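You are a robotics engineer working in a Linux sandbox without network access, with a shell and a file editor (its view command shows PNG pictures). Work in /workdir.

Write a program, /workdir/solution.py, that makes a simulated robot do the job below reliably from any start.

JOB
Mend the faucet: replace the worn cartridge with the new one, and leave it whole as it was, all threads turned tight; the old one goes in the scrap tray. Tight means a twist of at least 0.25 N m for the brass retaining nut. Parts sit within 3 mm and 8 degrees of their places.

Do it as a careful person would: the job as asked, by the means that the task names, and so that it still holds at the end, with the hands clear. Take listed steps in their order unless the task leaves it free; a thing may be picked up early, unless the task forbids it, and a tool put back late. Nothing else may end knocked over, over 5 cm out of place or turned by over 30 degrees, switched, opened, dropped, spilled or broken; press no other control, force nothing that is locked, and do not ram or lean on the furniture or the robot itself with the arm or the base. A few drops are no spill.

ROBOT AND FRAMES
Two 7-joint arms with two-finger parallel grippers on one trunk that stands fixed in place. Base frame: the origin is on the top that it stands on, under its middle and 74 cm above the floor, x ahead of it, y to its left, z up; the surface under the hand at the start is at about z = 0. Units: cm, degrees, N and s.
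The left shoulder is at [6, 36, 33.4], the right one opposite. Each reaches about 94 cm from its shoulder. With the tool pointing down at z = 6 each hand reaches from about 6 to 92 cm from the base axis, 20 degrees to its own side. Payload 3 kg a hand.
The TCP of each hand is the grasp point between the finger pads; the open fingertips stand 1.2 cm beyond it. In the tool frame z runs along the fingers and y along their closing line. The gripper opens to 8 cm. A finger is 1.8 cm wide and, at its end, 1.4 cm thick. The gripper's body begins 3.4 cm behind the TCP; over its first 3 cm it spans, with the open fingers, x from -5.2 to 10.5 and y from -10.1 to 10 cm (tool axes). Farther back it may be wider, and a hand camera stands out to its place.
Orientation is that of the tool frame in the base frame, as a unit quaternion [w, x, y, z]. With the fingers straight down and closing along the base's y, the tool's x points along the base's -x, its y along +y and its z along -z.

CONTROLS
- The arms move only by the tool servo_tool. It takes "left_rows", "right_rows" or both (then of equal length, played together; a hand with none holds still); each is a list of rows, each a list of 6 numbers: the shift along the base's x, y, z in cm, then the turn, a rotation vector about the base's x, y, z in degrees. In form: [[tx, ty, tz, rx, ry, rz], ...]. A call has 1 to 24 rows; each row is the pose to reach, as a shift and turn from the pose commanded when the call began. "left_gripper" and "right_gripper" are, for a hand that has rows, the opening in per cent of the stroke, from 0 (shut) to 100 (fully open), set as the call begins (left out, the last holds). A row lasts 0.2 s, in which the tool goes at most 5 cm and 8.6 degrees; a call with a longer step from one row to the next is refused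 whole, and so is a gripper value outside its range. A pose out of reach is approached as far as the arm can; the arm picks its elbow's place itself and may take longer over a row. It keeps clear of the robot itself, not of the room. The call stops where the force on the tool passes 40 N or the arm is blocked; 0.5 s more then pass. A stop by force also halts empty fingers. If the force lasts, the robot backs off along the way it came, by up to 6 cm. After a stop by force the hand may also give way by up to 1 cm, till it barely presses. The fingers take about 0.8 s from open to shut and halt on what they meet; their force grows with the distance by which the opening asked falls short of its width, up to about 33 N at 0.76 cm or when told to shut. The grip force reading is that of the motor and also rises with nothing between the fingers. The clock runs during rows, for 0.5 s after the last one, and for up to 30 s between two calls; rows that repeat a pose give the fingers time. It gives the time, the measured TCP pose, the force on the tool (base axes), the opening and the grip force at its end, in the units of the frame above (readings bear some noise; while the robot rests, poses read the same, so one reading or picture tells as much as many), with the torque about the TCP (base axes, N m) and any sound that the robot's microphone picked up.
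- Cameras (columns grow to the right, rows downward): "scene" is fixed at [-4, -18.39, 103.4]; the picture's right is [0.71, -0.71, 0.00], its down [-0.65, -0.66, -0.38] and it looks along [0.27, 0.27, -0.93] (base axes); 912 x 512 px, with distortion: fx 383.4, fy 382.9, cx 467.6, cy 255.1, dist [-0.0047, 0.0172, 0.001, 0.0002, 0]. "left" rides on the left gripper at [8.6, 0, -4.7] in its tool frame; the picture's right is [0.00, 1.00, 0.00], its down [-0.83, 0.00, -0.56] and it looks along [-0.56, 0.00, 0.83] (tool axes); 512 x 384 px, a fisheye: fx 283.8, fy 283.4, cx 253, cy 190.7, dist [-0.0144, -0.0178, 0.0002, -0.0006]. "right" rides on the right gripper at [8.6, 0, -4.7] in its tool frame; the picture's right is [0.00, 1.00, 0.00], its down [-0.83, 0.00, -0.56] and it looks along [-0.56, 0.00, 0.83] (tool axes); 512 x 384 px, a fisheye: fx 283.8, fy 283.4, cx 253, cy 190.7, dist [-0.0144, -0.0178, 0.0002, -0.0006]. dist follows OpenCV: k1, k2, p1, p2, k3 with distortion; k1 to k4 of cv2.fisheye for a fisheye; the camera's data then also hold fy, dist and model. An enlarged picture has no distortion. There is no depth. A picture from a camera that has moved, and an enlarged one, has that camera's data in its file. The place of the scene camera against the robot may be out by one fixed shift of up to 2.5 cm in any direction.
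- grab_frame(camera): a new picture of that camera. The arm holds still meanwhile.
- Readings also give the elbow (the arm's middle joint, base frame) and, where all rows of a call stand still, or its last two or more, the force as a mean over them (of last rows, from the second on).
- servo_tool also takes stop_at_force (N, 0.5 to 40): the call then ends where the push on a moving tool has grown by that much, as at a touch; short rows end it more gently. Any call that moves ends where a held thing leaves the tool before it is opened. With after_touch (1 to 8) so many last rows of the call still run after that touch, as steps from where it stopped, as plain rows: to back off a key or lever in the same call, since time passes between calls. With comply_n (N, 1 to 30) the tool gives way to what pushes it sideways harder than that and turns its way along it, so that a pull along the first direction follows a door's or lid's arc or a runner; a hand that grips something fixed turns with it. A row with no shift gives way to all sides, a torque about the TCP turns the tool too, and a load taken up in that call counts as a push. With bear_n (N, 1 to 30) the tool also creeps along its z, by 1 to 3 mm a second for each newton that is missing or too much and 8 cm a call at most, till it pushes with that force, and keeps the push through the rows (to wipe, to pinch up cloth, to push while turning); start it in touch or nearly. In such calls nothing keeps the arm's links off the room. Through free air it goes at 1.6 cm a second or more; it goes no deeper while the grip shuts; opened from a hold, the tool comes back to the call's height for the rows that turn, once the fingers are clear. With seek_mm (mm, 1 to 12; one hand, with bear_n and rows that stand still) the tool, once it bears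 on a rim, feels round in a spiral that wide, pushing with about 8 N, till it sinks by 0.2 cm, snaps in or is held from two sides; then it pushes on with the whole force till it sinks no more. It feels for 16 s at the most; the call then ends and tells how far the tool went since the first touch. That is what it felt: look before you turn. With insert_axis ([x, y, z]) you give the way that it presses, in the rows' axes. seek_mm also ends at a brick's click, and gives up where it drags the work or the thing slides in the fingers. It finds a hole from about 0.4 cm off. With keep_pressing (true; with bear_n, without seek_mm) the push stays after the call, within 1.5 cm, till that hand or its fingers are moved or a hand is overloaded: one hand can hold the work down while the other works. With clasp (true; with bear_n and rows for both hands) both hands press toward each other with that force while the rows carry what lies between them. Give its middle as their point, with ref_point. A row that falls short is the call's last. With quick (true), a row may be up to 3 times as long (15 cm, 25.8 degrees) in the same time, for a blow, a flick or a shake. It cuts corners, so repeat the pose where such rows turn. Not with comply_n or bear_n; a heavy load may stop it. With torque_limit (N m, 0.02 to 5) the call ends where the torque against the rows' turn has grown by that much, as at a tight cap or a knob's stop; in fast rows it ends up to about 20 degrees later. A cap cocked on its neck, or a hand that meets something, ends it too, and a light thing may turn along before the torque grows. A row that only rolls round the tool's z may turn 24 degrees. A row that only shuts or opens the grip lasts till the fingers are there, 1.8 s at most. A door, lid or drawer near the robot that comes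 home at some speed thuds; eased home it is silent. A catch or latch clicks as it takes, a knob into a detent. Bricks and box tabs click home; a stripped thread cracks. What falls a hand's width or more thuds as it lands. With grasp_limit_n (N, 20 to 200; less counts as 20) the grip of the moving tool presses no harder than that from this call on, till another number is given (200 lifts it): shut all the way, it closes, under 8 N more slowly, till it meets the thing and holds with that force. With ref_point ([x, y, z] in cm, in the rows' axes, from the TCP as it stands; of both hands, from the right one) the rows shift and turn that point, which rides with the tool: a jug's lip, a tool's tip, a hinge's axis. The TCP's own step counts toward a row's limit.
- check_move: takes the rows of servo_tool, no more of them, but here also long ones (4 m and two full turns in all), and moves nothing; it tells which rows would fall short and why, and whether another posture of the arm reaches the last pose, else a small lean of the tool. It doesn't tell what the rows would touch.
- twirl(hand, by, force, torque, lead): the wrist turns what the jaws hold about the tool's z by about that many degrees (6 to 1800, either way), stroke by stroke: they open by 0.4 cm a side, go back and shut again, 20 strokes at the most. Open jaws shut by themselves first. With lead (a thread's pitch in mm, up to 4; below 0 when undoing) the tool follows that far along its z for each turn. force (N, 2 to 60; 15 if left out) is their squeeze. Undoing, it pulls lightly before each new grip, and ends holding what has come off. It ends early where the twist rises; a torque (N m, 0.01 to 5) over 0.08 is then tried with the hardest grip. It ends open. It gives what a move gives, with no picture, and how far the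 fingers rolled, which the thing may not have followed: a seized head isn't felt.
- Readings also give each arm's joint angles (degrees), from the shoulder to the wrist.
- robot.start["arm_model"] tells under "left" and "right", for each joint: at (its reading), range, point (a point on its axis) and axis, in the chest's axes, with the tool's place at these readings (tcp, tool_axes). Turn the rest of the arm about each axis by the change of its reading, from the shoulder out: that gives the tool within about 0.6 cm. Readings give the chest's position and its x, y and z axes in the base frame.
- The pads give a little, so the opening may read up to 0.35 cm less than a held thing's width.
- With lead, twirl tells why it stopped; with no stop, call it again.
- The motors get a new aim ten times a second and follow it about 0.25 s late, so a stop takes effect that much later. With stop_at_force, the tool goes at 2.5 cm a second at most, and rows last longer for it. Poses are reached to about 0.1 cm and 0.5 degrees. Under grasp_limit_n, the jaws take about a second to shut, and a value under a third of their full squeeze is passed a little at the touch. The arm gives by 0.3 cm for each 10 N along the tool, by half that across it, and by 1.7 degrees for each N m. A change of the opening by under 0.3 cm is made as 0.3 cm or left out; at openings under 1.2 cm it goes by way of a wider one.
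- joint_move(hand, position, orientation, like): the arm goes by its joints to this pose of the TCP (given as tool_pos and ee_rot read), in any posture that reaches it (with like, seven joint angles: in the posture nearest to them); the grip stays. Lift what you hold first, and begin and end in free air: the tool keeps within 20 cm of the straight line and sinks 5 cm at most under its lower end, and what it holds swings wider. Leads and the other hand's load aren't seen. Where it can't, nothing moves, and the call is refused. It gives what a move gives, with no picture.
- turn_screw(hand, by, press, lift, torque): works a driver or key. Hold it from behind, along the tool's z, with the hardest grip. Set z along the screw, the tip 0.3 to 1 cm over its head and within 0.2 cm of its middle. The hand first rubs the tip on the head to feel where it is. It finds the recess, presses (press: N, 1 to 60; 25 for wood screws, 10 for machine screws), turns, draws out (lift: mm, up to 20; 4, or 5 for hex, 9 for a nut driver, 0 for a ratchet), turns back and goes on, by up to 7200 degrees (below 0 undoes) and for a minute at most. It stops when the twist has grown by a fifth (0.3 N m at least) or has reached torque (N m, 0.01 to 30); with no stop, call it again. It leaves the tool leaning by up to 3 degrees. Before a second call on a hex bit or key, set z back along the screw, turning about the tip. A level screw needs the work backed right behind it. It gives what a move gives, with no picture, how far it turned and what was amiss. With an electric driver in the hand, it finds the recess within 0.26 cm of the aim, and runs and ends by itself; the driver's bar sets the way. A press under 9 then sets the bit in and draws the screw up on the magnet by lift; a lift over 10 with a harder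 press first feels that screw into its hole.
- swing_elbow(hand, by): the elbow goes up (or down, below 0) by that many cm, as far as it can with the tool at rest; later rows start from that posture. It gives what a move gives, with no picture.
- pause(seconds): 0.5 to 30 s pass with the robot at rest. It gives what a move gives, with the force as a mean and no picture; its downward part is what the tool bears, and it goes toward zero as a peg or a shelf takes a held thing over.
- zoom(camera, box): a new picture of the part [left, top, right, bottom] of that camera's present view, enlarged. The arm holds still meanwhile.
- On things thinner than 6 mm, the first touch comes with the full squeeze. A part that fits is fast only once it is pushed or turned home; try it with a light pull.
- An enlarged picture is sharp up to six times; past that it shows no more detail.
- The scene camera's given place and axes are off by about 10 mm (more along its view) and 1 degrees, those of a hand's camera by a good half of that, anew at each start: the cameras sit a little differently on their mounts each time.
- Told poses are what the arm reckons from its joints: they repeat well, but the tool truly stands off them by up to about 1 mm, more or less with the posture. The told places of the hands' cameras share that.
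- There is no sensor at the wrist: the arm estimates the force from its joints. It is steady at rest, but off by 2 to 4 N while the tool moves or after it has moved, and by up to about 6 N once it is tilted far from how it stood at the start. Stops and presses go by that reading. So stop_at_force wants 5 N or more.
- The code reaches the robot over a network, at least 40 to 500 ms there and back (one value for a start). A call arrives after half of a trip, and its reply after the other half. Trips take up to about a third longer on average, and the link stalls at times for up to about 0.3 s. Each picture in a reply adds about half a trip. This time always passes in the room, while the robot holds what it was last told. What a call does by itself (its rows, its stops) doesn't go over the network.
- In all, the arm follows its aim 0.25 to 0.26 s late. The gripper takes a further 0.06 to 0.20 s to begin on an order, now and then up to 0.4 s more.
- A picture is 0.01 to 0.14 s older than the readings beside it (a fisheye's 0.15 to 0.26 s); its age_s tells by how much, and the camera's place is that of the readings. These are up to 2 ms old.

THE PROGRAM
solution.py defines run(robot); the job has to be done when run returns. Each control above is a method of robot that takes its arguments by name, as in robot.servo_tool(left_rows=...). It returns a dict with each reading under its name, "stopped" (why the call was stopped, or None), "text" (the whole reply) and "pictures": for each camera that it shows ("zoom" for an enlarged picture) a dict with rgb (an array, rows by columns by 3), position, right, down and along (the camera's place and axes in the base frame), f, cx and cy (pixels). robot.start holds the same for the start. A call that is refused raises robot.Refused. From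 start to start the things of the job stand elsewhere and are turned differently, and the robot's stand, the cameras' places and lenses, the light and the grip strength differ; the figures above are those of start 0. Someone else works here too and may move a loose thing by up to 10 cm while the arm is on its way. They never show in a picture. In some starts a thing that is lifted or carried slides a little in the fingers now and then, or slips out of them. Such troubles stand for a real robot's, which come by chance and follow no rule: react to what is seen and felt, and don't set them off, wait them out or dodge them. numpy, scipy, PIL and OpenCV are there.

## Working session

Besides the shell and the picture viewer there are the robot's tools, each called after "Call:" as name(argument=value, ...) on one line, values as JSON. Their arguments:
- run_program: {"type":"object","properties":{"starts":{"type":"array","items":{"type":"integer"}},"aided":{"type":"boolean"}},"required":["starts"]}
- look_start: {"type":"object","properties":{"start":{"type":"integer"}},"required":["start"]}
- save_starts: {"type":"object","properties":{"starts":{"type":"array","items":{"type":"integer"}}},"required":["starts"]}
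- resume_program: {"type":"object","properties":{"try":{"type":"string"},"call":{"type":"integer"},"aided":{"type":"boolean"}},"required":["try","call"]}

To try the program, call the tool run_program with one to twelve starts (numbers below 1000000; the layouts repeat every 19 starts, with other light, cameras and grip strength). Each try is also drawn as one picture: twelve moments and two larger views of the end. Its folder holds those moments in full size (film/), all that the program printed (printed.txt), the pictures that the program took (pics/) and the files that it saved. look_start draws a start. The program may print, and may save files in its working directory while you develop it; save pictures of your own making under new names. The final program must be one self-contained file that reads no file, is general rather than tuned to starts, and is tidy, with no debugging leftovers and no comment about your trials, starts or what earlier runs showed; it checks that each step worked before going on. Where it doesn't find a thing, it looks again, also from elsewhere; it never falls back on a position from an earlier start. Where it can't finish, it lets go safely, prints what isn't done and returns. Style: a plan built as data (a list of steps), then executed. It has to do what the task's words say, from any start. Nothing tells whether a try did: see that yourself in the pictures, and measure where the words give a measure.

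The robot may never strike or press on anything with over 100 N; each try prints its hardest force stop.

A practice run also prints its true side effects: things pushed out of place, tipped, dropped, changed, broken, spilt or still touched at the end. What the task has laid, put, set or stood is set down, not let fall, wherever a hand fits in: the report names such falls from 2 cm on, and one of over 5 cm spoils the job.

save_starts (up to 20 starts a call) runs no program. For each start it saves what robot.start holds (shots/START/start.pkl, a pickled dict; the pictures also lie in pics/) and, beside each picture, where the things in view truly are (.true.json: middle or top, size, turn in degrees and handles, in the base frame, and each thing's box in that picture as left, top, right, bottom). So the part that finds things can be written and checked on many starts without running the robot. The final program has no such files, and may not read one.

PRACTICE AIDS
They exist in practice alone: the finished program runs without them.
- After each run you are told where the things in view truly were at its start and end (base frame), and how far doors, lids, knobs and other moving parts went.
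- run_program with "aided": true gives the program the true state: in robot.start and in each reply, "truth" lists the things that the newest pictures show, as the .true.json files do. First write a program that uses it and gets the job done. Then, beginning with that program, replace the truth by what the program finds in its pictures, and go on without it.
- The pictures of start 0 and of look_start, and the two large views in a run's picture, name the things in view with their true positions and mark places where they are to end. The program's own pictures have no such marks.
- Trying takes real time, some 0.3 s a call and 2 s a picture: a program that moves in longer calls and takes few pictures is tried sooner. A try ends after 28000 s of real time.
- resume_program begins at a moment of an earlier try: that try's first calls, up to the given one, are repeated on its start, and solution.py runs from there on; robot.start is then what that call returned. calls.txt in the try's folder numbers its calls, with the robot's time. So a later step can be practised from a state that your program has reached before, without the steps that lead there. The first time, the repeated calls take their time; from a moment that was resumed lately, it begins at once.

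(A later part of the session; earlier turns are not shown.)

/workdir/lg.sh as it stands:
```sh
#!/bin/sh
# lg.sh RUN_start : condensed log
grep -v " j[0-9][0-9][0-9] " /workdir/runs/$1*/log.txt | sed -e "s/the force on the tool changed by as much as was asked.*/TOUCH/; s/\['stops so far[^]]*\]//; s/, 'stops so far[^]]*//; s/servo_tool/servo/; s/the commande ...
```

```bash
cd /workdir; cat src/i_job.py; cat debug.py
```

```text
# ---------------------------------------------------------------- the job

class Job:
    """The steps of the repair. Each one can be begun anew after a setback."""

    def __init__(self, robot):
        self.robot = robot
        self.room = Room()
        self.pilot = Pilot(robot, self.room)
        self.eyes, self.planner = Eyes(self.pilot), Planner(self.pilot)
        self.overview, self.lost = [], {}

    @property
    def arm(self):
        return self.pilot.arm

    def make_way(self, _):
        for arm in self.pilot.arms:
            arm.move([arm.pose.moved(max(0, HIGH - arm.pose.p[2]) * UP)])
            arm.sweep(arm.rest)

    def survey(self, _):
        """Look over the bench from high up until the faucet, the tray and the leaflet are found."""
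        arm = self.arm
        for place in ((28, -3), (34, 14), (38, -16)):
            for yaw in (0, 90, 180):
                arm.sweep(Pose((*place, HIGH), turn(rz=yaw) @ DOWN))
                self.overview.append(arm.look())
            arm.grey = np.median([view.chroma() + view.grey for view in self.overview], axis=(0, 1, 2))
            self.overview = [View(view.picture, arm.mount, arm.grey, view.fingers) for view in self.overview]
            for name, step in (("faucet", 0.7), ("tray", 0.7), ("leaflet", 1.5)):
                if name not in self.room.poses and (name == "faucet" or "faucet" in self.room.poses):
                    centre, span = (vec(50, 0, 0), 24) if name == "leaflet" else (vec(28, 0, 0), 36)
                    match = self.eyes.spot(self.overview[-3:], name, centre, span, step)
                    if match.support > 0.5 * SURE:
                        self.room.poses[name] = match.pose
            if {"faucet", "tray", "leaflet"} <= set(self.room.poses):
                break
        if not {"faucet", "tray"} <= set(self.room.poses):
            raise Setback("the faucet or the tray is nowhere to be seen")
        self.assemble()
        left = self.pilot.arms[1]
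        left.choose_rest(max(38, self.room.poses["faucet"].p[1] + 38))
        left.sweep(left.rest)

    def assemble(self):
        self.room.poses["barrel"] = self.room.poses["faucet"]
        self.room.poses.update({name: self.room.seat(name) for name in STACK})

    def calibrate(self, side):
        self.pilot.use(next(arm for arm in self.pilot.arms if arm.side == side))
        arm = self.arm
        if not self.pilot.face(self.room.poses["faucet"].p + DOTS_HEIGHT * UP, 20, 30) or arm is not self.arm:
            raise Setback(f"the {side} camera doesn't get to the faucet")
        view = arm.look()
        arm.grey = np.median(view.chroma() + view.grey, axis=(0, 1))
        views = self.eyes.calibrate()
        if side == "right":
            self.overview = [View(view.picture, arm.mount, arm.grey, view.fingers) for view in self.overview]
            for name, step in (("faucet", 0.3), ("tray", 0.3), ("leaflet", 0.9)):
                if name in self.room.poses:
                    match = self.eyes.spot(self.overview, name, self.room.poses[name].p, 6 * step, step)
                    self.room.poses[name] = match.pose or self.room.poses[name]
            self.assemble()
            match = self.eyes.judge(views, "dome", [self.room.poses["dome"]], STANDING, 0.4)
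            if match.support < SURE:
                raise Setback("the dome can't be made out")
            self.room.poses["faucet"] = Pose(match.pose.p * [1, 1, 0], turn(rz=self.room.poses["faucet"].yaw))
            self.assemble()
            self.room.poses["lever"] *= Pose(R=turn(ry=-4))

    def find(self, name):
        match = self.eyes.spot(self.overview, name, vec(24, -5, 0), 30, 0.4, [UPRIGHT])
        if match.pose is None or not self.eyes.inspect(name, match.pose(middle_of(KINDS[name].shape))):
            self.eyes.locate(name, self.room.poses["faucet"].p)

    def recover(self):
        """Get back to empty fingers in free air, with every part's place known."""
        arm = self.arm
        if arm.held and not arm.holds():
            self.lost[arm.held] = arm.load().pose.p
            arm.held = None
        if arm.exit:
            if not arm.held:
                arm.open(max(arm.width, min(8.0, arm.gripped + 1.6)))
            self.leave()
        if arm.held:
            self.put_away()
        for name in list(self.lost):
            self.eyes.locate(name, self.lost[name])
            del self.lost[name]

    def leave(self):
        """Draw the hand out to free air as it is turned; there, roll the wrist back if it is near its stop."""
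        arm = self.arm
        arm.move([Pose(arm.exit.p, arm.pose.R)], 1.0)
        arm.exit = None
        if arm.joints(arm.pose) is None or arm.joints(arm.pose.moved(4 * UP)) is None:
            roll = np.clip(MIDDLE[6] - arm.angles[6], -60, 60)
            arm.move([arm.pose * Pose(R=turn(rz=roll * arm.sign))])

    def put_away(self):
        """Set the part in the fingers down at a free spot."""
        arm, name = self.arm, self.arm.held
        self.room.poses[name] = arm.load().pose
        goals = list(islice(self.planner.onto(name, self.planner.free_spots())(arm, arm.pose), 300))
        del self.room.poses[name]
        for _, goal in goals:
            place = goal * arm.grasp.inverse()
            over = self.pilot.shaft(arm, place, arm.gripped + 1.6, name, arm.grasp, TO_SET_DOWN)
            if over and self.pilot.travel(over):
                return self.set_down(goal)
        raise Setback(f"there is no place for the {name}")

    def reach_for(self, name, transfer):
        """Bring the open fingers round the part, after a last look at it."""
        arm, room, planned = transfer.arm, self.room, self.room.poses[name]
        arm.gripped = transfer.grip.width
        arm.open(opening(transfer.grip))
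        if not self.pilot.travel(transfer.over_pick):
            raise Setback(f"there is no way to the {name}")
        self.lost[name] = room.middle(name)
        if not self.eyes.check(name):
            raise Setback(f"the {name} isn't where it was")
        pick = room.poses[name] * planned.inverse() * transfer.pick
        arm.exit = pick.moved(transfer.over_pick.p - transfer.pick.p)
        arm.move([arm.exit])
        if arm.move([pick], 0.5, touch=8):
            raise Setback(f"the hand met something on its way to the {name}")

    def pick(self, name, transfer):
        """Take the part and bring it over its new place; return the pose that it is to have there."""
        arm, room, grip = transfer.arm, self.room, transfer.grip
        goal = transfer.place * transfer.pick.inverse() * room.poses[name]
        self.reach_for(name, transfer)
        pick = arm.pose
        if name == "nut" and room.on_faucet(name):
            self.unscrew()
            room.poses[name] = arm.pose * pick.inverse() * room.poses[name]
        arm.open(0)
        if abs(arm.width - grip.width) > 0.45:
            raise Setback(f"the fingers didn't close on the {name}")
        arm.held, arm.gripped, arm.grasp = name, arm.width, arm.pose.inverse() * room.poses.pop(name)
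        del self.lost[name]
        arm.move([arm.pose.moved(0.8 * unit(arm.exit.p - arm.pose.p))], 0.2)
        self.leave()
        if not self.pilot.travel(transfer.over_place):
            raise Setback(f"there is no way on with the {name}")
        return goal

    def unscrew(self):
        """Turn the nut until a light pull lifts it off its thread."""
        arm, loose = self.arm, self.room.poses["nut"].p[2] > KINDS["nut"].seat + 0.3
        for _ in range(5):
            if loose:
                arm.open(0)
                if not arm.move([arm.pose.moved(UP)], 0.15, touch=12):
                    return
            loose = arm.order(self.robot.twirl, hand=arm.side, by=-720, force=60, lead=-THREAD_PITCH_MM)["stopped"]
        raise Setback("the nut doesn't come off its thread")

    def release(self):
        arm = self.arm
        name, self.room.poses[arm.held], arm.held = arm.held, arm.load().pose, None
        self.lost[name] = self.room.middle(name)
        arm.open(arm.gripped + 1.6)
        self.leave()

    def set_down(self, goal):
        """Lower the held part to the goal until it touches, and let go."""
        arm, name = self.arm, self.arm.held
        self.eyes.measure_load()
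        place = goal * arm.grasp.inverse()
        place = place.moved(max(0, 0.05 - place(fingers(round(arm.width, 1)).skin)[:, 2].min()) * UP)
        arm.exit = arm.pose
        met = arm.move([place.moved(0.8 * UP)], 0.5, touch=8) or arm.move([place.moved(-0.6 * UP)], 0.12, touch=6)
        if not met or abs(arm.pose.p[2] - place.p[2]) > 0.45:
            raise Setback(f"the {name} doesn't come to stand where it should")
        self.release()
        if goal.lean < 2:
            self.room.poses[name] = Pose(self.room.poses[name].p * [1, 1, 0] + goal.p * UP, turn(rz=self.room.poses[name].yaw))
            if self.eyes.check(name):
                del self.lost[name]
        self.recover()

    def lower(self, pose):
        """Lower the held part, placed and turned like that pose, into the faucet until it touches."""
        below = pose.moved((KINDS[self.arm.held].seat - 0.4 - pose.p[2]) * UP)
        self.arm.move([below * self.arm.grasp.inverse()], 0.12, touch=6)

    def is_down(self):
        """Whether the held part is as deep as it sinks by itself. If it seems not, it may have slid in the fingers."""
        arm = self.arm
        height = KINDS[arm.held].seat + {"nut": 0.9, "dome": 0.4}.get(arm.held, 0.2)
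        if arm.load().pose.p[2] > height:
            self.eyes.measure_load()
        return arm.load().pose.p[2] <= height

    def seat(self, goal):
        """Line the held part up with the faucet, lower it home and let go."""
        arm, name = self.arm, self.arm.held
        kind, arm.exit = KINDS[name], arm.pose
        for height in (arm.load().pose.p[2] - 0.3, kind.mouth + 0.9, kind.mouth + 0.4):
            guide = self.eyes.measure_load(kind.guide)
            if guide is not None:
                goal = Pose(guide.p * [1, 1, 0] + kind.seat * UP, turn(rz=guide.yaw) if kind.guide == "barrel" and kind.repeat == 360 else goal.R)
            above = goal.moved((min(height, arm.load().pose.p[2]) - kind.seat) * UP)
            if arm.move([above * arm.grasp.inverse()], 0.4, touch=8):
                raise Setback(f"the {name} met something over the faucet")
        self.lower(goal)
        if not self.is_down():
            arm.press(10, seek=3)
        for twist in (5, -5, 10, -10) if kind.repeat == 360 else ():
            if not self.is_down():
                turned = Pose(arm.load().pose.p + 0.7 * UP, turn(rz=twist) @ goal.R)
                arm.move([arm.pose.moved(0.7 * UP), turned * arm.grasp.inverse()], 0.3)
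                self.lower(turned)
        if not self.is_down():
            raise Setback(f"the {name} doesn't go home")
        if name == "dome":
            arm.press(28)
        self.release()
        if self.eyes.check(name):
            del self.lost[name]
        self.recover()

    def move_to(self, name, goals, finish):
        transfer = self.planner.transfer(name, goals, -1 if name == "nut" and self.room.on_faucet(name) else 0)
        if transfer:
            finish(self.pick(name, transfer))
        return bool(transfer)

    def shift(self, name):
        """Set the part down at a free spot, upright if that can be done in one go, else on its side."""
        spots = self.planner.free_spots()
        if not any(self.move_to(name, self.planner.onto(name, spots, lean), self.set_down) for lean in (0, 90)):
            self.lost[name] = self.room.middle(name)
            raise Setback(f"no hand can move the {name}")

    def take_off(self, name):
        if self.room.on_faucet(name):
            self.shift(name)

    def scrap(self, name):
        for _ in range(4):
            self.eyes.find_tray()
            if self.room.in_tray(name):
                return
            spots = self.room.poses["tray"](grid(1.5, 1.5)[[4, 1, 3, 5, 7]] + 0.4 * UP)
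            lean = 0 if self.room.poses[name].lean < 30 else 90
            if not self.move_to(name, self.planner.onto(name, spots, lean), self.set_down):
                self.shift(name)
        raise Setback(f"the {name} isn't in the tray")

    def seated(self, name):
        offset = self.room.seat(name).inverse() * self.room.poses[name]
        return (np.hypot(*offset.p[:2]) < 0.3 and offset.p[2] < (1.0 if name == "nut" else 0.25) and offset.lean < 7
                and (KINDS[name].repeat != 360 or abs(offset.yaw) < 7))

    def install(self, name):
        for _ in range(5):
            if self.seated(name):
                return
            if not self.move_to(name, self.planner.into_faucet(name), self.seat):
                self.shift(name)
        raise Setback(f"the {name} isn't in its seat")

    def tighten(self, name):
        self.install(name)
        transfer = self.planner.transfer(name, lambda arm, pick: [(0, self.room.poses[name])], 1)
        if not transfer:
            raise Setback(f"no hand gets to the {name}")
        self.reach_for(name, transfer)
        arm = self.arm
        for _ in range(4):
            reply = arm.order(self.robot.twirl, hand=arm.side, by=720, force=60, torque=0.45, lead=THREAD_PITCH_MM)
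            if reply["stopped"]:
                break
        self.recover()
        if "rose to the torque" not in (reply["stopped"] or ""):
            raise Setback(f"the {name} didn't come tight: {reply['stopped']}")
        if self.room.poses[name].p[2] > KINDS[name].seat + 0.25:
            raise Setback(f"the {name} is tight, but not down")

    def finish(self, _):
        self.pilot.withdraw()


Step = namedtuple("Step", "text action thing")
PLAN = [
    Step("make way", Job.make_way, None),
    Step("survey the bench", Job.survey, None),
    Step("calibrate the right camera", Job.calibrate, "right"),
    Step("calibrate the left camera", Job.calibrate, "left"),
    Step("find the new cartridge", Job.find, "new cartridge"),
    Step("take off the lever", Job.take_off, "lever"),
    Step("take off the dome", Job.take_off, "dome"),
    Step("unscrew the nut", Job.take_off, "nut"),
    Step("take off the ring", Job.take_off, "ring"),
    Step("put the worn cartridge in the tray", Job.scrap, "worn cartridge"),
    Step("put in the new cartridge", Job.install, "new cartridge"),
    Step("put on the ring", Job.install, "ring"),
    Step("put on the nut", Job.install, "nut"),
    Step("tighten the nut", Job.tighten, "nut"),
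    Step("snap on the dome", Job.install, "dome"),
    Step("put on the lever", Job.install, "lever"),
    Step("take the hands away", Job.finish, None),
]
TRIES = 5


def carry_out(job, step):
    for _ in range(TRIES):
        try:
            job.recover()
            step.action(job, step.thing)
            return True
        except Setback as setback:
            print(f"{step.text}: {setback}")
    return False


def run(robot):
    job = Job(robot)
    for number, step in enumerate(PLAN):
        if not carry_out(job, step):
            job.lost.clear()
            carry_out(job, PLAN[-1])
            print("Not done:", "; ".join(left.text for left in PLAN[number:]))
            return
    print("The faucet is mended.")


# ======== development only
import time as _time, pickle as _pickle, os as _os
np.set_printoptions(precision=2, suppress=True, linewidth=170)
_T0 = _time.time(); _N = [0]; _TRUTH = {}; _CALLS = [0]
_NAMES = {"lever": "faucet lever", "dome": "trim dome", "nut": "brass retaining nut", "ring": "pressure ring",
          "new cartridge": "cartridge", "tray": "scrap tray"}
def _p(pose): return f"{pose.p} y{pose.yaw:.1f} l{pose.lean:.1f}" if pose is not None else "None"
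def _t(pose): return f"{pose.p} y{Pose(R=turn(*-tilt_between(-UP, pose.R[:, 2])) @ pose.R @ DOWN).yaw:.0f} l{180 - pose.lean:.0f}"
def _log(*a): _print(f"[{_CALLS[0]} {_time.time() - _T0:.0f}s]", *a, file=open("log.txt", "a"), flush=True)
_print = print
def print(*a): _log("!!", *a); _print(*a)
def _draw(view, solid, others, im, col):
    P, _ = outline(solid, view, max(.1, 5 / view.scale(solid.pose.p)), [*others, *view.fingers])
    for u in view.project(P):
        if view.shows(u, 0): cv2.circle(im, (int(u[0] * 8), int(u[1] * 8)), 6, col, -1, cv2.LINE_AA, 3)
_judge = Eyes.judge
def _judge2(self, views, name, guesses, doubt, reach, axes=None):
    m = _judge(self, views, name, guesses, doubt, reach, axes); _N[0] += 1
    t = _TRUTH.get(_NAMES.get(name, name)); extra = ""
    if t and m.pose is not None and "centre" in t:
        sh = KINDS[name].shape; extra = f"err {m.pose((sh.low + sh.high) / 2) - t['centre']} yaw {wrap(m.pose.yaw - t['yaw'] - 90):.0f}"
    _log(f"  j{_N[0]:03d} {name}: {_p(m.pose)} sup {m.support:.2f}", extra)
    ims = []
    for v in views[:4]:
        im = v.rgb[:, :, ::-1].copy()
        pose = m.pose or (guesses[0] if guesses else None)
        if pose: _draw(v, Solid(KINDS[name].shape, pose), self.room.solids(name), im, (0, 255, 255) if m.pose else (0, 0, 255))
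        cv2.putText(im, f"{_N[0]} {name} {m.support:.2f}", (4, 20), 0, .7, (0, 255, 0), 2)
        ims.append(cv2.copyMakeBorder(im, 0, 512 - im.shape[0], 0, 512 - im.shape[1], 0))
    if ims: cv2.imwrite(f"j{_N[0]:03d}.jpg", np.hstack(ims))
    pp = lambda p: None if p is None else (p.p, p.R)
    _pickle.dump(dict(name=name, pose=pp(m.pose), support=m.support, doubt=doubt, reach=reach, axes=axes, truth=t, guesses=[pp(g) for g in guesses],
        room={k: pp(p) for k, p in self.room.poses.items()}, width=self.pilot.arm.width, tool=pp(self.pilot.arm.pose), held=self.pilot.arm.held,
        grasp=pp(self.pilot.arm.grasp), views=[({**v.picture, "rgb": cv2.imencode(".jpg", v.rgb, [1, 96])[1]}, pp(v.told.inverse() * v.pose), v.grey, [pp(f.pose) for f in v.fingers]) for v in views]), open(f"j{_N[0]:03d}.pkl", "wb"))
    return m
Eyes.judge = _judge2
_transfer = Planner.transfer
def _transfer2(self, name, goals, *a):
    c = _CALLS[0]; t = _transfer(self, name, goals, *a)
    _log(f" plan {name} ({_CALLS[0] - c} calls):", t and f"{t.arm.side} w{t.grip.width} pick {_t(t.pick)} -> {_t(t.place)}")
    return t
Planner.transfer = _transfer2
_cal = Eyes.calibrate
def _cal2(self):
    r = _cal(self); a = self.pilot.arm; _log(" mount", a.mount.p, turn_of(a.mount.R), "views", len(r), "lens", a.lens.p, "grey", a.grey); return r
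Eyes.calibrate = _cal2
_carry = carry_out
def carry_out(job, step):
    _log("STEP", PLAN_ALL.index(step), step.text); pp = lambda p: (p.p.tolist(), p.R.tolist())
    if _STATE and not job.room.poses:
        job.room.poses = {k: Pose(*v) for k, v in _STATE["room"].items()}; job.pilot.arm = job.pilot.arms[_STATE["arm"]]; job.pilot.arms[1].choose_rest(_STATE.get("rest", 38))
        for a, (m, l, g) in zip(job.pilot.arms, _STATE["arms"]): a.mount = Pose(*m); a.lens = Pose(*l); a.lenses = [a.lens] * 20; a.grey = vec(*g)
    _pickle.dump(dict(calls=_CALLS[0], rest=float(job.pilot.arms[1].rest.p[1]), room={k: pp(v) for k, v in job.room.poses.items()}, arm=job.pilot.arms.index(job.arm), head=list(map(float, job.robot.start["pictures"]["scene"]["position"])),
        arms=[(pp(a.mount), pp(a.lens), list(map(float, a.grey))) for a in job.pilot.arms]), open(f"state{PLAN_ALL.index(step)}.pkl", "wb"))
    return _carry(job, step)
PLAN_ALL = list(PLAN); _STATE = None
class _Robot:
    def __init__(s, r): s._r = r; s.start = r.start; s.Refused = r.Refused
    def __getattr__(s, k):
        def call(**a):
            try: r = getattr(s._r, k)(**a); _CALLS[0] += 1
            except s.Refused as e: _CALLS[0] += 1; _log("    REFUSED", k, np.round(a.get("position", 0), 1), str(e)[:100]); raise
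            for t in r.get("truth") or []: _TRUTH[t["name"]] = t
            h = a.get("hand") or ("left" if "left_rows" in a else "right")
            if k not in ("check_move", "zoom", "grab_frame", "pause"):
                w, x, y, z = r[h + "_ee_rot"]; P = Pose(r[h + "_tool_pos"], Rotation.from_quat([x, y, z, w]).as_matrix())
                open("trace.txt", "a").write(f"{_CALLS[0]} t{r['time_s']:.0f} {k[:5]} {h} {_t(P)} w{r[h + '_width']} J{r[h + '_joint angles']} E{r[h + '_elbow']} F{r[h + '_ft_force']} T{r[h + '_wrist_torque']}\n")
            if k == "check_move":
                if "every row" not in r["text"]: _log("    check:", r["text"][:170].replace("\n", " | "))
            elif k not in ("zoom", "grab_frame") and (r.get("stopped") or r.get("heard") or k not in ("servo_tool", "joint_move", "pause") or "bear_n" in a or a.get(h + "_gripper") == 0 or "out of reach" in r["text"]):
                more = [l for l in r["text"].split("\n") if l and not l.startswith(("left_", "right_", "chest", "time", "head", "stopped", "heard", "truth", "left joints", "right joints"))]
                _log(f"   {k} {h} p={r[h + '_tool_pos']} F={r[h + '_ft_force']} Tz={r[h + '_wrist_torque'][2]} w={r[h + '_width']}", (r.get("stopped") or "")[:110], r.get("heard") or "", str(more)[:260] if more else "")
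            return r
        return call
_run = run
def run(robot):
    for t in robot.start.get("truth") or []: _TRUTH[t["name"]] = t
    r = _Robot(robot)
    if _STATE:
        r.start = dict(robot.start); pics = {"scene": {"position": _STATE["head"]}}
        for h in ("left", "right"): reply = r.grab_frame(camera=h); pics[h] = reply["pictures"][h]
        r.start = {**robot.pause(seconds=0.5), "pictures": pics}; _CALLS[0] += 1; _CALLS[0] += _STATE["calls"]
    _run(r); _log("end")
```

```bash
cd /workdir; cat dev.py mock.py resume.py show.py ed.py t_why.py; ./lg.sh 037_start40 170 | sed -n '/STEP 9/,$p' | head -70
```

```text
import glob, pickle, sys, time
for f in sorted(glob.glob('/workdir/src/[a-z]_*.py')): exec(compile(open(f).read(),f,'exec'))
from sheet import sheet
np.set_printoptions(precision=3, suppress=True, linewidth=170)
def draw(view, solid, others=(), im=None, col=(0,255,255), pitch=.12):
    im=view.rgb[:,:,::-1].copy() if im is None else im
    P,T=outline(solid,view,pitch,[*others,*view.fingers])
    for u in view.project(P):
        if view.shows(u,0): cv2.circle(im,(int(u[0]*8),int(u[1]*8)),6,col,-1,cv2.LINE_AA,3)
    return im
import types
def J(run,n):
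    """a judged moment: (data, views, room, eyes)"""
    d=pickle.load(open(glob.glob(f'/workdir/runs/{run}*')[0]+f'/j{n:03d}.pkl','rb'))
    room=Room(); room.poses={k:Pose(*v) for k,v in d['room'].items()}; V=[]
    for pic,m,grey,f in d['views']:
        own=[Solid(s,Pose(*p)) for s,p in zip([fingers(round(d['width'],1)),Shape(HAND.pieces[0],pitch=9),KINDS[d['held'] or 'ring'].shape],f)]
        V.append(View({**pic,'rgb':cv2.imdecode(pic['rgb'],1)},Pose(*m),grey,own))
    return d,V,room,Eyes(types.SimpleNamespace(room=room))
"""kinematic stand-in for the robot and the eyes: tests the planning only"""
from dev import *
import json
class Refused(Exception): pass
class Mock:
    Refused=Refused
    def __init__(s,n):
        s.start=pickle.load(open(f'/workdir/shots/{n}/start.pkl','rb')); s.r={k:v for k,v in s.start.items() if k!='pictures'}; s.calls=0; s.time=0; s.job=None
    def arm(s,h): return next(a for a in s.job.pilot.arms if a.side==h)
    def put(s,h,P):
        a=s.arm(h); q=a.joints(P); x,y,z,w=Rotation.from_matrix(P.R).as_quat(); s.calls+=1
        if q is None: print('   MOCK: out of reach',h,P.p); q=a.angles
        s.time+=.8+abs(q-a.angles).max()/35
        s.r={**s.r,h+'_tool_pos':P.p.tolist(),h+'_ee_rot':[w,x,y,z],h+'_joint angles':q.tolist(),'stopped':None,'text':'','heard':None}
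        return s.r
    def servo_tool(s,**a):
        h='left' if 'left_rows' in a else 'right'; rows=a[h+'_rows']; arm=s.arm(h); row=vec(*rows[-1]); P=Pose(arm.pose.p+row[:3],turn(*row[3:])@arm.pose.R); stopped=None
        if 'stop_at_force' in a and a['stop_at_force']<7 and np.allclose(rows[-1],rows[-2] if len(rows)>1 else rows[-1]): P=P.moved(.45*UP); stopped='touch'
        r=s.put(h,P)
        if h+'_gripper' in a: r[h+'_width']=max(a[h+'_gripper']/12.5,arm.gripped or 0) if a[h+'_gripper']==0 else a[h+'_gripper']/12.5
        r['stopped']=stopped; r['heard']='snap'
        return r
    def joint_move(s,hand,position,orientation,like):
        w,x,y,z=orientation; return s.put(hand,Pose(position,Rotation.from_quat([x,y,z,w]).as_matrix()))
    def pause(s,seconds): return s.r
    def check_move(s,**a): s.calls+=1; return {'text':'every row is in reach'}
    def twirl(s,hand,by,**a): return {**s.r,'stopped':'it has come off its thread' if by<0 else 'rose to the torque'}
def truth(n):
    T={}
    for f in glob.glob(f'/workdir/shots/{n}/pics/*.true.json'):
        d=json.load(open(f))
        for t in (d if isinstance(d,list) else d.get('things',d.get('truth',[]))): T[t['name']]=t
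    return T
def setup(n):
    rob=Mock(n); job=Job(rob); rob.job=job; T=truth(n); R=job.room
    F=vec(*T['trim dome']['centre'])*[1,1,0]
    R.poses['faucet']=Pose(F); R.poses['tray']=Pose(F+[0,20,0]); job.assemble(); R.poses['lever']*=Pose(R=turn(ry=-4))
    t=T['leaflet']; R.poses['leaflet']=Pose(vec(*t['centre'])*[1,1,0],turn(rz=t['yaw']+90))
    t=T['cartridge']; R.poses['new cartridge']=Pose(vec(*t['centre'])*[1,1,0],turn(rz=t['yaw']+90))
    job.eyes.check=lambda *a,**k:True; job.eyes.measure_load=lambda guide=None:R.poses.get(guide)
    job.eyes.find_tray=lambda:None; job.eyes.locate=lambda name,last:R.poses.update({name:R.seat(name)})
    job.pilot.arms[1].choose_rest(max(38,F[1]+38)); job.make_way(None)
    return rob,job
def _t(pose): return f"({pose.p[0]:.0f},{pose.p[1]:.0f})y{Pose(R=turn(*-tilt_between(-UP, pose.R[:, 2])) @ pose.R @ DOWN).yaw:.0f}"+(f"/{180 - pose.lean:.0f}" if pose.lean<174 else "")
_tr=Planner.transfer
def _tr2(self,name,goals,*a):
    t0=time.time(); t=_tr(self,name,goals,*a); dt=time.time()-t0
    print(f"| {name[:3]}"+(f" {dt:.0f}s" if dt>5 else ""),t and f"{t.arm.side[0].upper()}{'n' if t.grip is NECK else ''} "+(_t(t.pick)+">" if 'cart' in name else '')+_t(t.place),end=' '); return t
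Planner.transfer=_tr2
def resumed(run,step,layout):
    rob,job=setup(layout); st=pickle.load(open(glob.glob(f'/workdir/runs/{run}*')[0]+f'/state{step}.pkl','rb'))
    job.room.poses={k:Pose(*v) for k,v in st['room'].items()}; job.pilot.arm=job.pilot.arms[st['arm']]
    print({k:(p.p.round(1).tolist(),round(p.yaw)) for k,p in job.room.poses.items()})
    return rob,job
def blame(job,arm,pts,*without):
    if pts is None: return 'unreach'
    R=job.room; names=['foot','pole','baseR','baseL','walls']+[k for k in R.poses if k not in without]+['other']
    g=[]
    for s,k in zip(R.solids(*without)+[o.at_rest for o in job.pilot.arms if o is not arm],names):
        d=gap_to([s],pts,2.5); g.append((d.min(),k,pts[d.argmin()].round().tolist()))
    return '%.1f %s %s'%min(g)
if __name__=='__main__':
    for n in map(int,sys.argv[1:]):
        rob,job=setup(n); print('L',n,end=' '); job.pilot.arm=job.pilot.arms[1]
        for step in PLAN[5:]:
            if not carry_out(job,step): print('  FAILED',step.text); break
        print('calls',rob.calls,flush=True)
import sys,glob,pickle,os
# resume.py RUN STEP [LAST_STEP] [extra.py]
d=glob.glob(f'/workdir/runs/{sys.argv[1]}*')[0]; st=pickle.load(open(f'{d}/state{sys.argv[2]}.pkl','rb'))
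last=int(sys.argv[3])+1 if len(sys.argv)>3 else 99
open('/workdir/stop.py','w').write(f'_STATE = {st!r}\nPLAN = PLAN[{sys.argv[2]}:{last}]\n'+(open(sys.argv[4]).read() if len(sys.argv)>4 else ''))
os.system('/workdir/build.sh d stop.py'); print('try',os.path.basename(d),'call',st['calls'])
import sys,glob,cv2
from sheet import sheet
# show.py run cols scale n1 n2 a-b ... : sheet of the judge overlays
d=glob.glob(f'/workdir/runs/{sys.argv[1]}*')[0]; ims=[]
for a in sys.argv[4:]:
    lo,hi=(a.split('-')+[a])[:2]
    for n in range(int(lo),int(hi)+1):
        im=cv2.imread(f'{d}/j{n:03d}.jpg')
        if im is not None: ims+=[im[:,i:i+512] for i in range(0,im.shape[1],512)]
sheet(ims,'/workdir/v/a.png',int(sys.argv[2]),float(sys.argv[3]))
def sub(p,*pairs):
    s=open(p).read()
    for a,b in pairs:
        assert s.count(a)==1,(p,a,s.count(a))
        s=s.replace(a,b)
    open(p,'w').write(s)
def cut(p,start,end,new):
    s=open(p).read(); a=s.index(start); b=s.index(end,a) if end else len(s)
    open(p,'w').write(s[:a]+new+s[b:])
from mock import *
from mock import _t
import collections
def why(job,name,top=8):
    R=job.room; pilot=job.pilot; pose=R.poses[name]; out=[]
    for arm,(cost,grip,pick) in product(pilot.arms,grasps(name,pose,PITCHES)):
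        if arm.strain(pick)==np.inf: continue
        w=opening(grip); res=[]
        for d in (UP,-pick.R[:,2]):
            g=[blame(job,arm,arm.body_at(pick.moved(r*d),w),name) for r in (0,2,4,6,9)] if gap_to(R.solids(name),pick(HAND.skin),1).min()>-.5 else ['-9 x']
            res.append(min(g,key=lambda s:float(s.split()[0]) if s!='unreach' else -5))
        b=max(res,key=lambda s:float(s.split()[0]) if s!='unreach' else -5)
        out.append((float(b.split()[0]) if b!='unreach' else -5,arm.side,grip.width,_t(pick),b,bool(pilot.shaft(arm,pick,w,name,pick.inverse()*pose,TO_LIFT)) if b[0]!='-' else False))
    for o in sorted(out,key=lambda o:-o[0])[:top]: print('  ',o[1:])
if __name__=='__main__':
  for n in map(int,sys.argv[1:]):
    rob,job=setup(n); R=job.room
    for k in STACK: R.poses.pop(k)
    print(n,R.poses['new cartridge'].p); why(job,'new cartridge')
[220 1155s] STEP 9 put the worn cartridge in the tray
[229 1195s]  plan worn cartridge (2 calls): right w1.0 pick [22.52 -5.02 14.79] y89 l15 -> [22.55 15.03  6.67] y89 l15
[239 1223s]    servo right p=[22.45, -5.14, 14.8] F=[1.1, -1.2, 0.8] Tz=-0.14 w=0.96   
[241 1232s]   TEST DROP worn cartridge
[244 1239s]    servo right p=[22.09, -4.74, 18.72] F=[0.0, 0.0, 0.6] Tz=0.04 w=0.0   
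[244 1239s] !! put the worn cartridge in the tray: the worn cartridge slipped out of the fingers
[417 1876s]    joint_move left p=[18.09, -3.16, 14.36] F=[-0.3, 1.6, 5.5] Tz=0.09 w=4.94 stopped (left hand): the force on the tool passed its limit at 40 N (the readings
[417 1876s] !! put the worn cartridge in the tray: the left arm was stopped on its way
[670 2923s] !! put the worn cartridge in the tray: the worn cartridge is nowhere to be seen
[927 3946s] !! put the worn cartridge in the tray: the worn cartridge is nowhere to be seen
[1090 4593s]    joint_move left p=[18.05, -3.43, 14.34] F=[-1.8, 2.1, 3.8] Tz=0.02 w=4.63 stopped (left hand): the force on the tool passed its limit at 40 N (the reading
[1090 4593s] !! put the worn cartridge in the tray: the left arm was stopped on its way
[1090 4593s] STEP 16 take the hands away
[1092 4599s] !! Not done: put the worn cartridge in the tray; put in the new cartridge; put on the ring; put on the nut; tighten the nut; snap on the dome; put on the lev
[1092 4599s] end
```

```bash
cd /workdir; for s in 41 43 44 45; do echo "=== $s"; ./lg.sh 037_start$s 150 | grep -A6 -E "TEST DROP" | grep -v "^--" | grep -v "check:" | head -30; ./lg.sh 037_start$s 150 | tail -4; done
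```

```text
=== 41
[239 1129s]   TEST DROP worn cartridge
[242 1135s]    servo right p=[22.24, -0.4, 18.56] F=[1.2, -0.5, 0.6] Tz=0.0 w=0.0   
[242 1135s] !! put the worn cartridge in the tray: the worn cartridge slipped out of the fingers
[475 2024s] !! put the worn cartridge in the tray: the worn cartridge is nowhere to be seen
[713 2973s] !! put the worn cartridge in the tray: the worn cartridge is nowhere to be seen
[950 3886s] !! put the worn cartridge in the tray: the worn cartridge is nowhere to be seen
[1185 4752s] !! put the worn cartridge in the tray: the worn cartridge is nowhere to be seen
[1185 4752s] !! put the worn cartridge in the tray: the worn cartridge is nowhere to be seen
[1185 4752s] STEP 16 take the hands away
[1187 4761s] !! Not done: put the worn cartridge in the tray; put in the new cartridge; put on the ring; put on the nut; tighten the nut; snap on the 
[1187 4761s] end
=== 43
[238 1034s]   TEST DROP worn cartridge
[241 1041s]    servo right p=[22.81, 0.45, 18.56] F=[-0.7, 0.6, -1.5] Tz=-0.1 w=0.0   
[241 1041s] !! put the worn cartridge in the tray: the worn cartridge slipped out of the fingers
[322 1318s]    joint_move left p=[19.34, -0.91, 17.11] F=[-1.6, 0.9, 0.7] Tz=-0.05 w=5.52 stopped (left hand): the force on the tool passed its limit 
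[322 1318s] !! put the worn cartridge in the tray: the left arm was stopped on its way
[338 1387s]  plan worn cartridge (2 calls): right w1.0 pick [23.01  0.24 15.02] y94 l8 -> [22.6  20.08  6.59] y94 l0
[348 1404s]    servo right p=[23.1, 0.31, 15.02] F=[-0.3, -0.5, 2.0] Tz=0.28 w=0.97   
[410 1583s]   TEST DROP ring
[413 1588s]    servo left p=[27.14, -29.56, 5.4] F=[0.7, 0.7, 0.3] Tz=0.07 w=0.0   
[413 1588s] !! put on the ring: the ring slipped out of the fingers
[431 1736s]  plan ring (0 calls): None
[433 1766s]  plan ring (2 calls): left w3.6 pick [ 26.51 -30.12   1.59] y-135 l15 -> [ 52.5  -30.     1.59] y-90 l15
[443 1785s]    servo left p=[26.59, -30.09, 1.59] F=[-1.1, -0.1, 0.8] Tz=0.09 w=3.63   
[453 1818s]    servo left p=[52.63, -30.04, 1.6] F=[-0.7, 0.4, 1.4] Tz=0.09 w=3.63 stopped in row 12 (left hand): TOUCH
[560 2367s]   TEST DROP dome
[563 2375s]    servo left p=[37.07, -32.9, 5.77] F=[-0.2, 1.6, 0.1] Tz=0.06 w=0.0   
[563 2375s] !! snap on the dome: the dome slipped out of the fingers
[578 2425s]  plan dome (2 calls): left w6.0 pick [ 34.61 -31.08   1.8 ] y-135 l0 -> [22.54  0.05 12.2 ] y-135 l0
[587 2448s]    servo left p=[34.71, -31.01, 1.8] F=[-0.4, 0.2, 1.5] Tz=-0.06 w=5.94   
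[604 2525s]    servo left p=[22.54, 0.02, 12.27] F=[-1.2, 0.6, 1.2] Tz=-0.02 w=5.94 stopped in row 4 (left hand): TOUCH
[605 2531s]    servo left p=[22.52, 0.02, 12.0] F=[-4.5, 8.4, 26.2] Tz=0.02 w=5.86  snap 
[639 2648s]    servo left p=[22.59, 0.07, 15.31] F=[-0.6, 1.1, 1.4] Tz=0.04 w=3.78 stopped in row 8 (left hand): it sank and bears again, or is held f
[643 2657s] STEP 16 take the hands away
[645 2664s] !! The faucet is mended.
[645 2664s] end
=== 44
[185 918s]   TEST DROP nut
[188 925s]    servo right p=[22.9, 9.63, 17.3] F=[-2.6, -1.3, -1.0] Tz=-0.09 w=0.0   
[188 925s] !! unscrew the nut: the nut slipped out of the fingers
[188 1023s] !! unscrew the nut: the right arm finds no way back
[188 1151s] !! unscrew the nut: the right arm finds no way back
[188 1322s] !! unscrew the nut: the right arm finds no way back
[188 1498s] !! unscrew the nut: the right arm finds no way back
[188 1544s] !! take the hands away: the right arm finds no way back
[188 1557s] !! take the hands away: the right arm finds no way back
[188 1557s] !! Not done: unscrew the nut; take off the ring; put the worn cartridge in the tray; put in the new cartridge; put on the ring; put on the
[188 1557s] end
=== 45
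[128 539s]   TEST DROP lever
[130 544s]    servo left p=[22.63, -0.33, 19.23] F=[-0.1, 1.4, -0.5] Tz=-0.23 w=4.97  thud 
[131 547s]    servo left p=[22.63, -0.33, 19.22] F=[-0.1, 1.3, -0.6] Tz=-0.23 w=0.0   
[131 547s] !! take off the lever: the lever slipped out of the fingers
[148 699s] STEP 6 take off the dome
[150 711s]  plan dome (2 calls): left w6.0 pick [22.54 -0.06 12.2 ] y179 l0 -> [ 30.  -35.    1.8] y179 l0
[160 735s]    servo left p=[22.61, -0.04, 12.15] F=[-1.4, 1.4, 1.0] Tz=-0.1 w=6.14   
[216 1142s]   TEST DROP ring
[219 1147s]    servo left p=[23.01, -0.31, 18.54] F=[-1.2, 1.6, 0.3] Tz=-0.15 w=0.0   
[219 1147s] !! take off the ring: the ring slipped out of the fingers
[229 1171s]  plan ring (2 calls): left w3.6 pick [22.86 -0.02 14.05] y-135 l4 -> [39.99 30.    1.55] y-90 l0
[234 1180s] !! take off the ring: the ring isn't where it was
[244 1201s]  plan ring (2 calls): left w3.6 pick [22.89  0.09 14.17] y-60 l7 -> [37.48 29.98  1.64] y-60 l0
[249 1208s] !! take off the ring: the ring isn't where it was
[303 1361s]   TEST DROP worn cartridge
[306 1367s]    servo right p=[22.84, 0.23, 18.52] F=[1.0, -3.7, 0.3] Tz=-0.08 w=0.0   
[306 1367s] !! put the worn cartridge in the tray: the worn cartridge slipped out of the fingers
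[577 2267s] !! put the worn cartridge in the tray: the worn cartridge is nowhere to be seen
[849 3207s] !! put the worn cartridge in the tray: the worn cartridge is nowhere to be seen
[1112 4156s] !! put the worn cartridge in the tray: the worn cartridge is nowhere to be seen
[1378 4902s] !! put the worn cartridge in the tray: the worn cartridge is nowhere to be seen
[1378 4902s] !! put the worn cartridge in the tray: the worn cartridge is nowhere to be seen
[1378 4902s] STEP 16 take the hands away
[1380 4905s] !! Not done: put the worn cartridge in the tray; put in the new cartridge; put on the ring; put on the nut; tighten the nut; snap on the 
[1380 4905s] end
```

```bash
cd /workdir; grep -l "slipped out" runs/0[0-3][0-9]_*/log.txt | grep -v 037_ | while read f; do echo "== $f"; grep -B2 -A12 "slipped out" $f | grep -E "slipped|plan|STEP|!!| j[0-9]" | head -8 | cut -c1-170; done
```

```text
== runs/034_start23/log.txt
[274 1078s] !! put in the new cartridge: the new cartridge slipped out of the fingers
[282 1095s]   j034 new cartridge: [ 20.44 -18.31  -0.08] y91.5 l1.8 sup 0.84 err [-0.07 -0.4  -0.07] yaw 175
[282 1095s]   j035 new cartridge: [ 21.82 -17.6    1.96] y29.7 l94.5 sup 0.30 err [-2.08  0.57 -1.51] yaw 113
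[290 1112s]   j036 new cartridge: [ 20.43 -18.23  -0.1 ] y-83.3 l0.5 sup 0.89 err [-0.07 -0.02 -0.1 ] yaw -0
[290 1114s]   j037 new cartridge: [ 21.87 -18.54   1.35] y83.9 l89.7 sup 0.29 err [-1.99 -0.02 -1.84] yaw 167
[290 1115s]   j038 new cartridge: [ 20.44 -18.23  -0.08] y-83.4 l0.4 sup 0.85 err [-0.07 -0.02 -0.08] yaw -0
[292 1122s]  plan new cartridge (2 calls): left w1.0 pick [ 20.47 -18.2    6.21] y-173 l15 -> [22.51  0.04 14.79] y-91 l15
[298 1131s]   j039 new cartridge: [ 20.46 -18.22  -0.08] y-83.7 l0.4 sup 0.89 err [-0.04 -0.01 -0.08] yaw -1
== runs/034_start29/log.txt
[323 1158s] !! put on the ring: the ring slipped out of the fingers
[330 1169s]   j042 ring: [37.72 24.6  -0.34] y-1.2 l16.9 sup 0.94 err [-0.09 -0.27 -0.37] yaw -132
[330 1170s]   j043 ring: [37.88 24.82  1.44] y150.0 l88.3 sup 0.48 err [0.22 0.26 0.96] yaw 19
[343 1193s]   j044 ring: [38.03 24.91 -0.17] y-0.1 l4.1 sup 0.84 err [ 0.1  -0.09 -0.17] yaw -131
[343 1194s]   j045 ring: [37.46 24.5   1.68] y-69.9 l89.0 sup 0.34 err [-0.9  -0.68  1.19] yaw 159
[343 1194s]   j046 ring: [37.97 24.92 -0.14] y1.1 l1.0 sup 0.69 err [ 0.08 -0.08 -0.14] yaw -130
[343 1196s]  plan ring (0 calls): None
[343 1205s]  plan ring (0 calls): None
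== runs/034_start31/log.txt
[277 1013s] !! put in the new cartridge: the new cartridge slipped out of the fingers
[284 1022s]   j035 new cartridge: None sup 0.00 
[284 1024s]   j036 new cartridge: [ 10.23 -11.79   1.53] y98.8 l90.3 sup 0.73 err [-0.01 -0.24 -0.19] yaw -90
[298 1060s]   j037 new cartridge: [  8.8  -12.09   0.33] y2.1 l1.1 sup 0.34 err [1.64 0.12 1.83] yaw 173
[298 1062s]   j038 new cartridge: [ 10.22 -11.87   1.69] y-46.7 l92.2 sup 0.62 err [-0.04 -0.16 -0.15] yaw 124
[298 1062s]  plan new cartridge (0 calls): None
[298 1063s]  plan new cartridge (0 calls): None
[298 1064s]  plan new cartridge (0 calls): None
== runs/034_start39/log.txt
[286 1194s] !! put in the new cartridge: the new cartridge slipped out of the fingers
[293 1205s]   j034 new cartridge: [ 18.2  -15.79   0.05] y27.7 l1.9 sup 0.77 err [0.01 0.13 0.05] yaw -2
[293 1206s]   j035 new cartridge: [ 14.21 -15.75   1.91] y166.5 l93.9 sup 0.32 err [-0.39  0.22 -1.53] yaw 137
[301 1226s]   j036 new cartridge: [ 18.21 -15.74  -0.19] y30.4 l0.2 sup 0.89 err [ 0.04  0.05 -0.19] yaw 0
[301 1228s]   j037 new cartridge: [ 18.97 -14.85   1.63] y149.8 l89.9 sup 0.19 err [-1.04 -1.69 -1.57] yaw 120
[301 1229s]   j038 new cartridge: [ 18.22 -15.76  -0.14] y30.3 l0.1 sup 0.84 err [ 0.05  0.04 -0.14] yaw 0
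[306 1241s]  plan new cartridge (5 calls): left w2.3 pick [ 18.21 -15.76   4.14] y-180 l30 -> [17.52 -0.   12.79] y149 l30
[312 1252s]   j039 new cartridge: [ 18.22 -15.8   -0.15] y30.0 l0.1 sup 0.83 err [ 0.04  0.   -0.15] yaw 0
```

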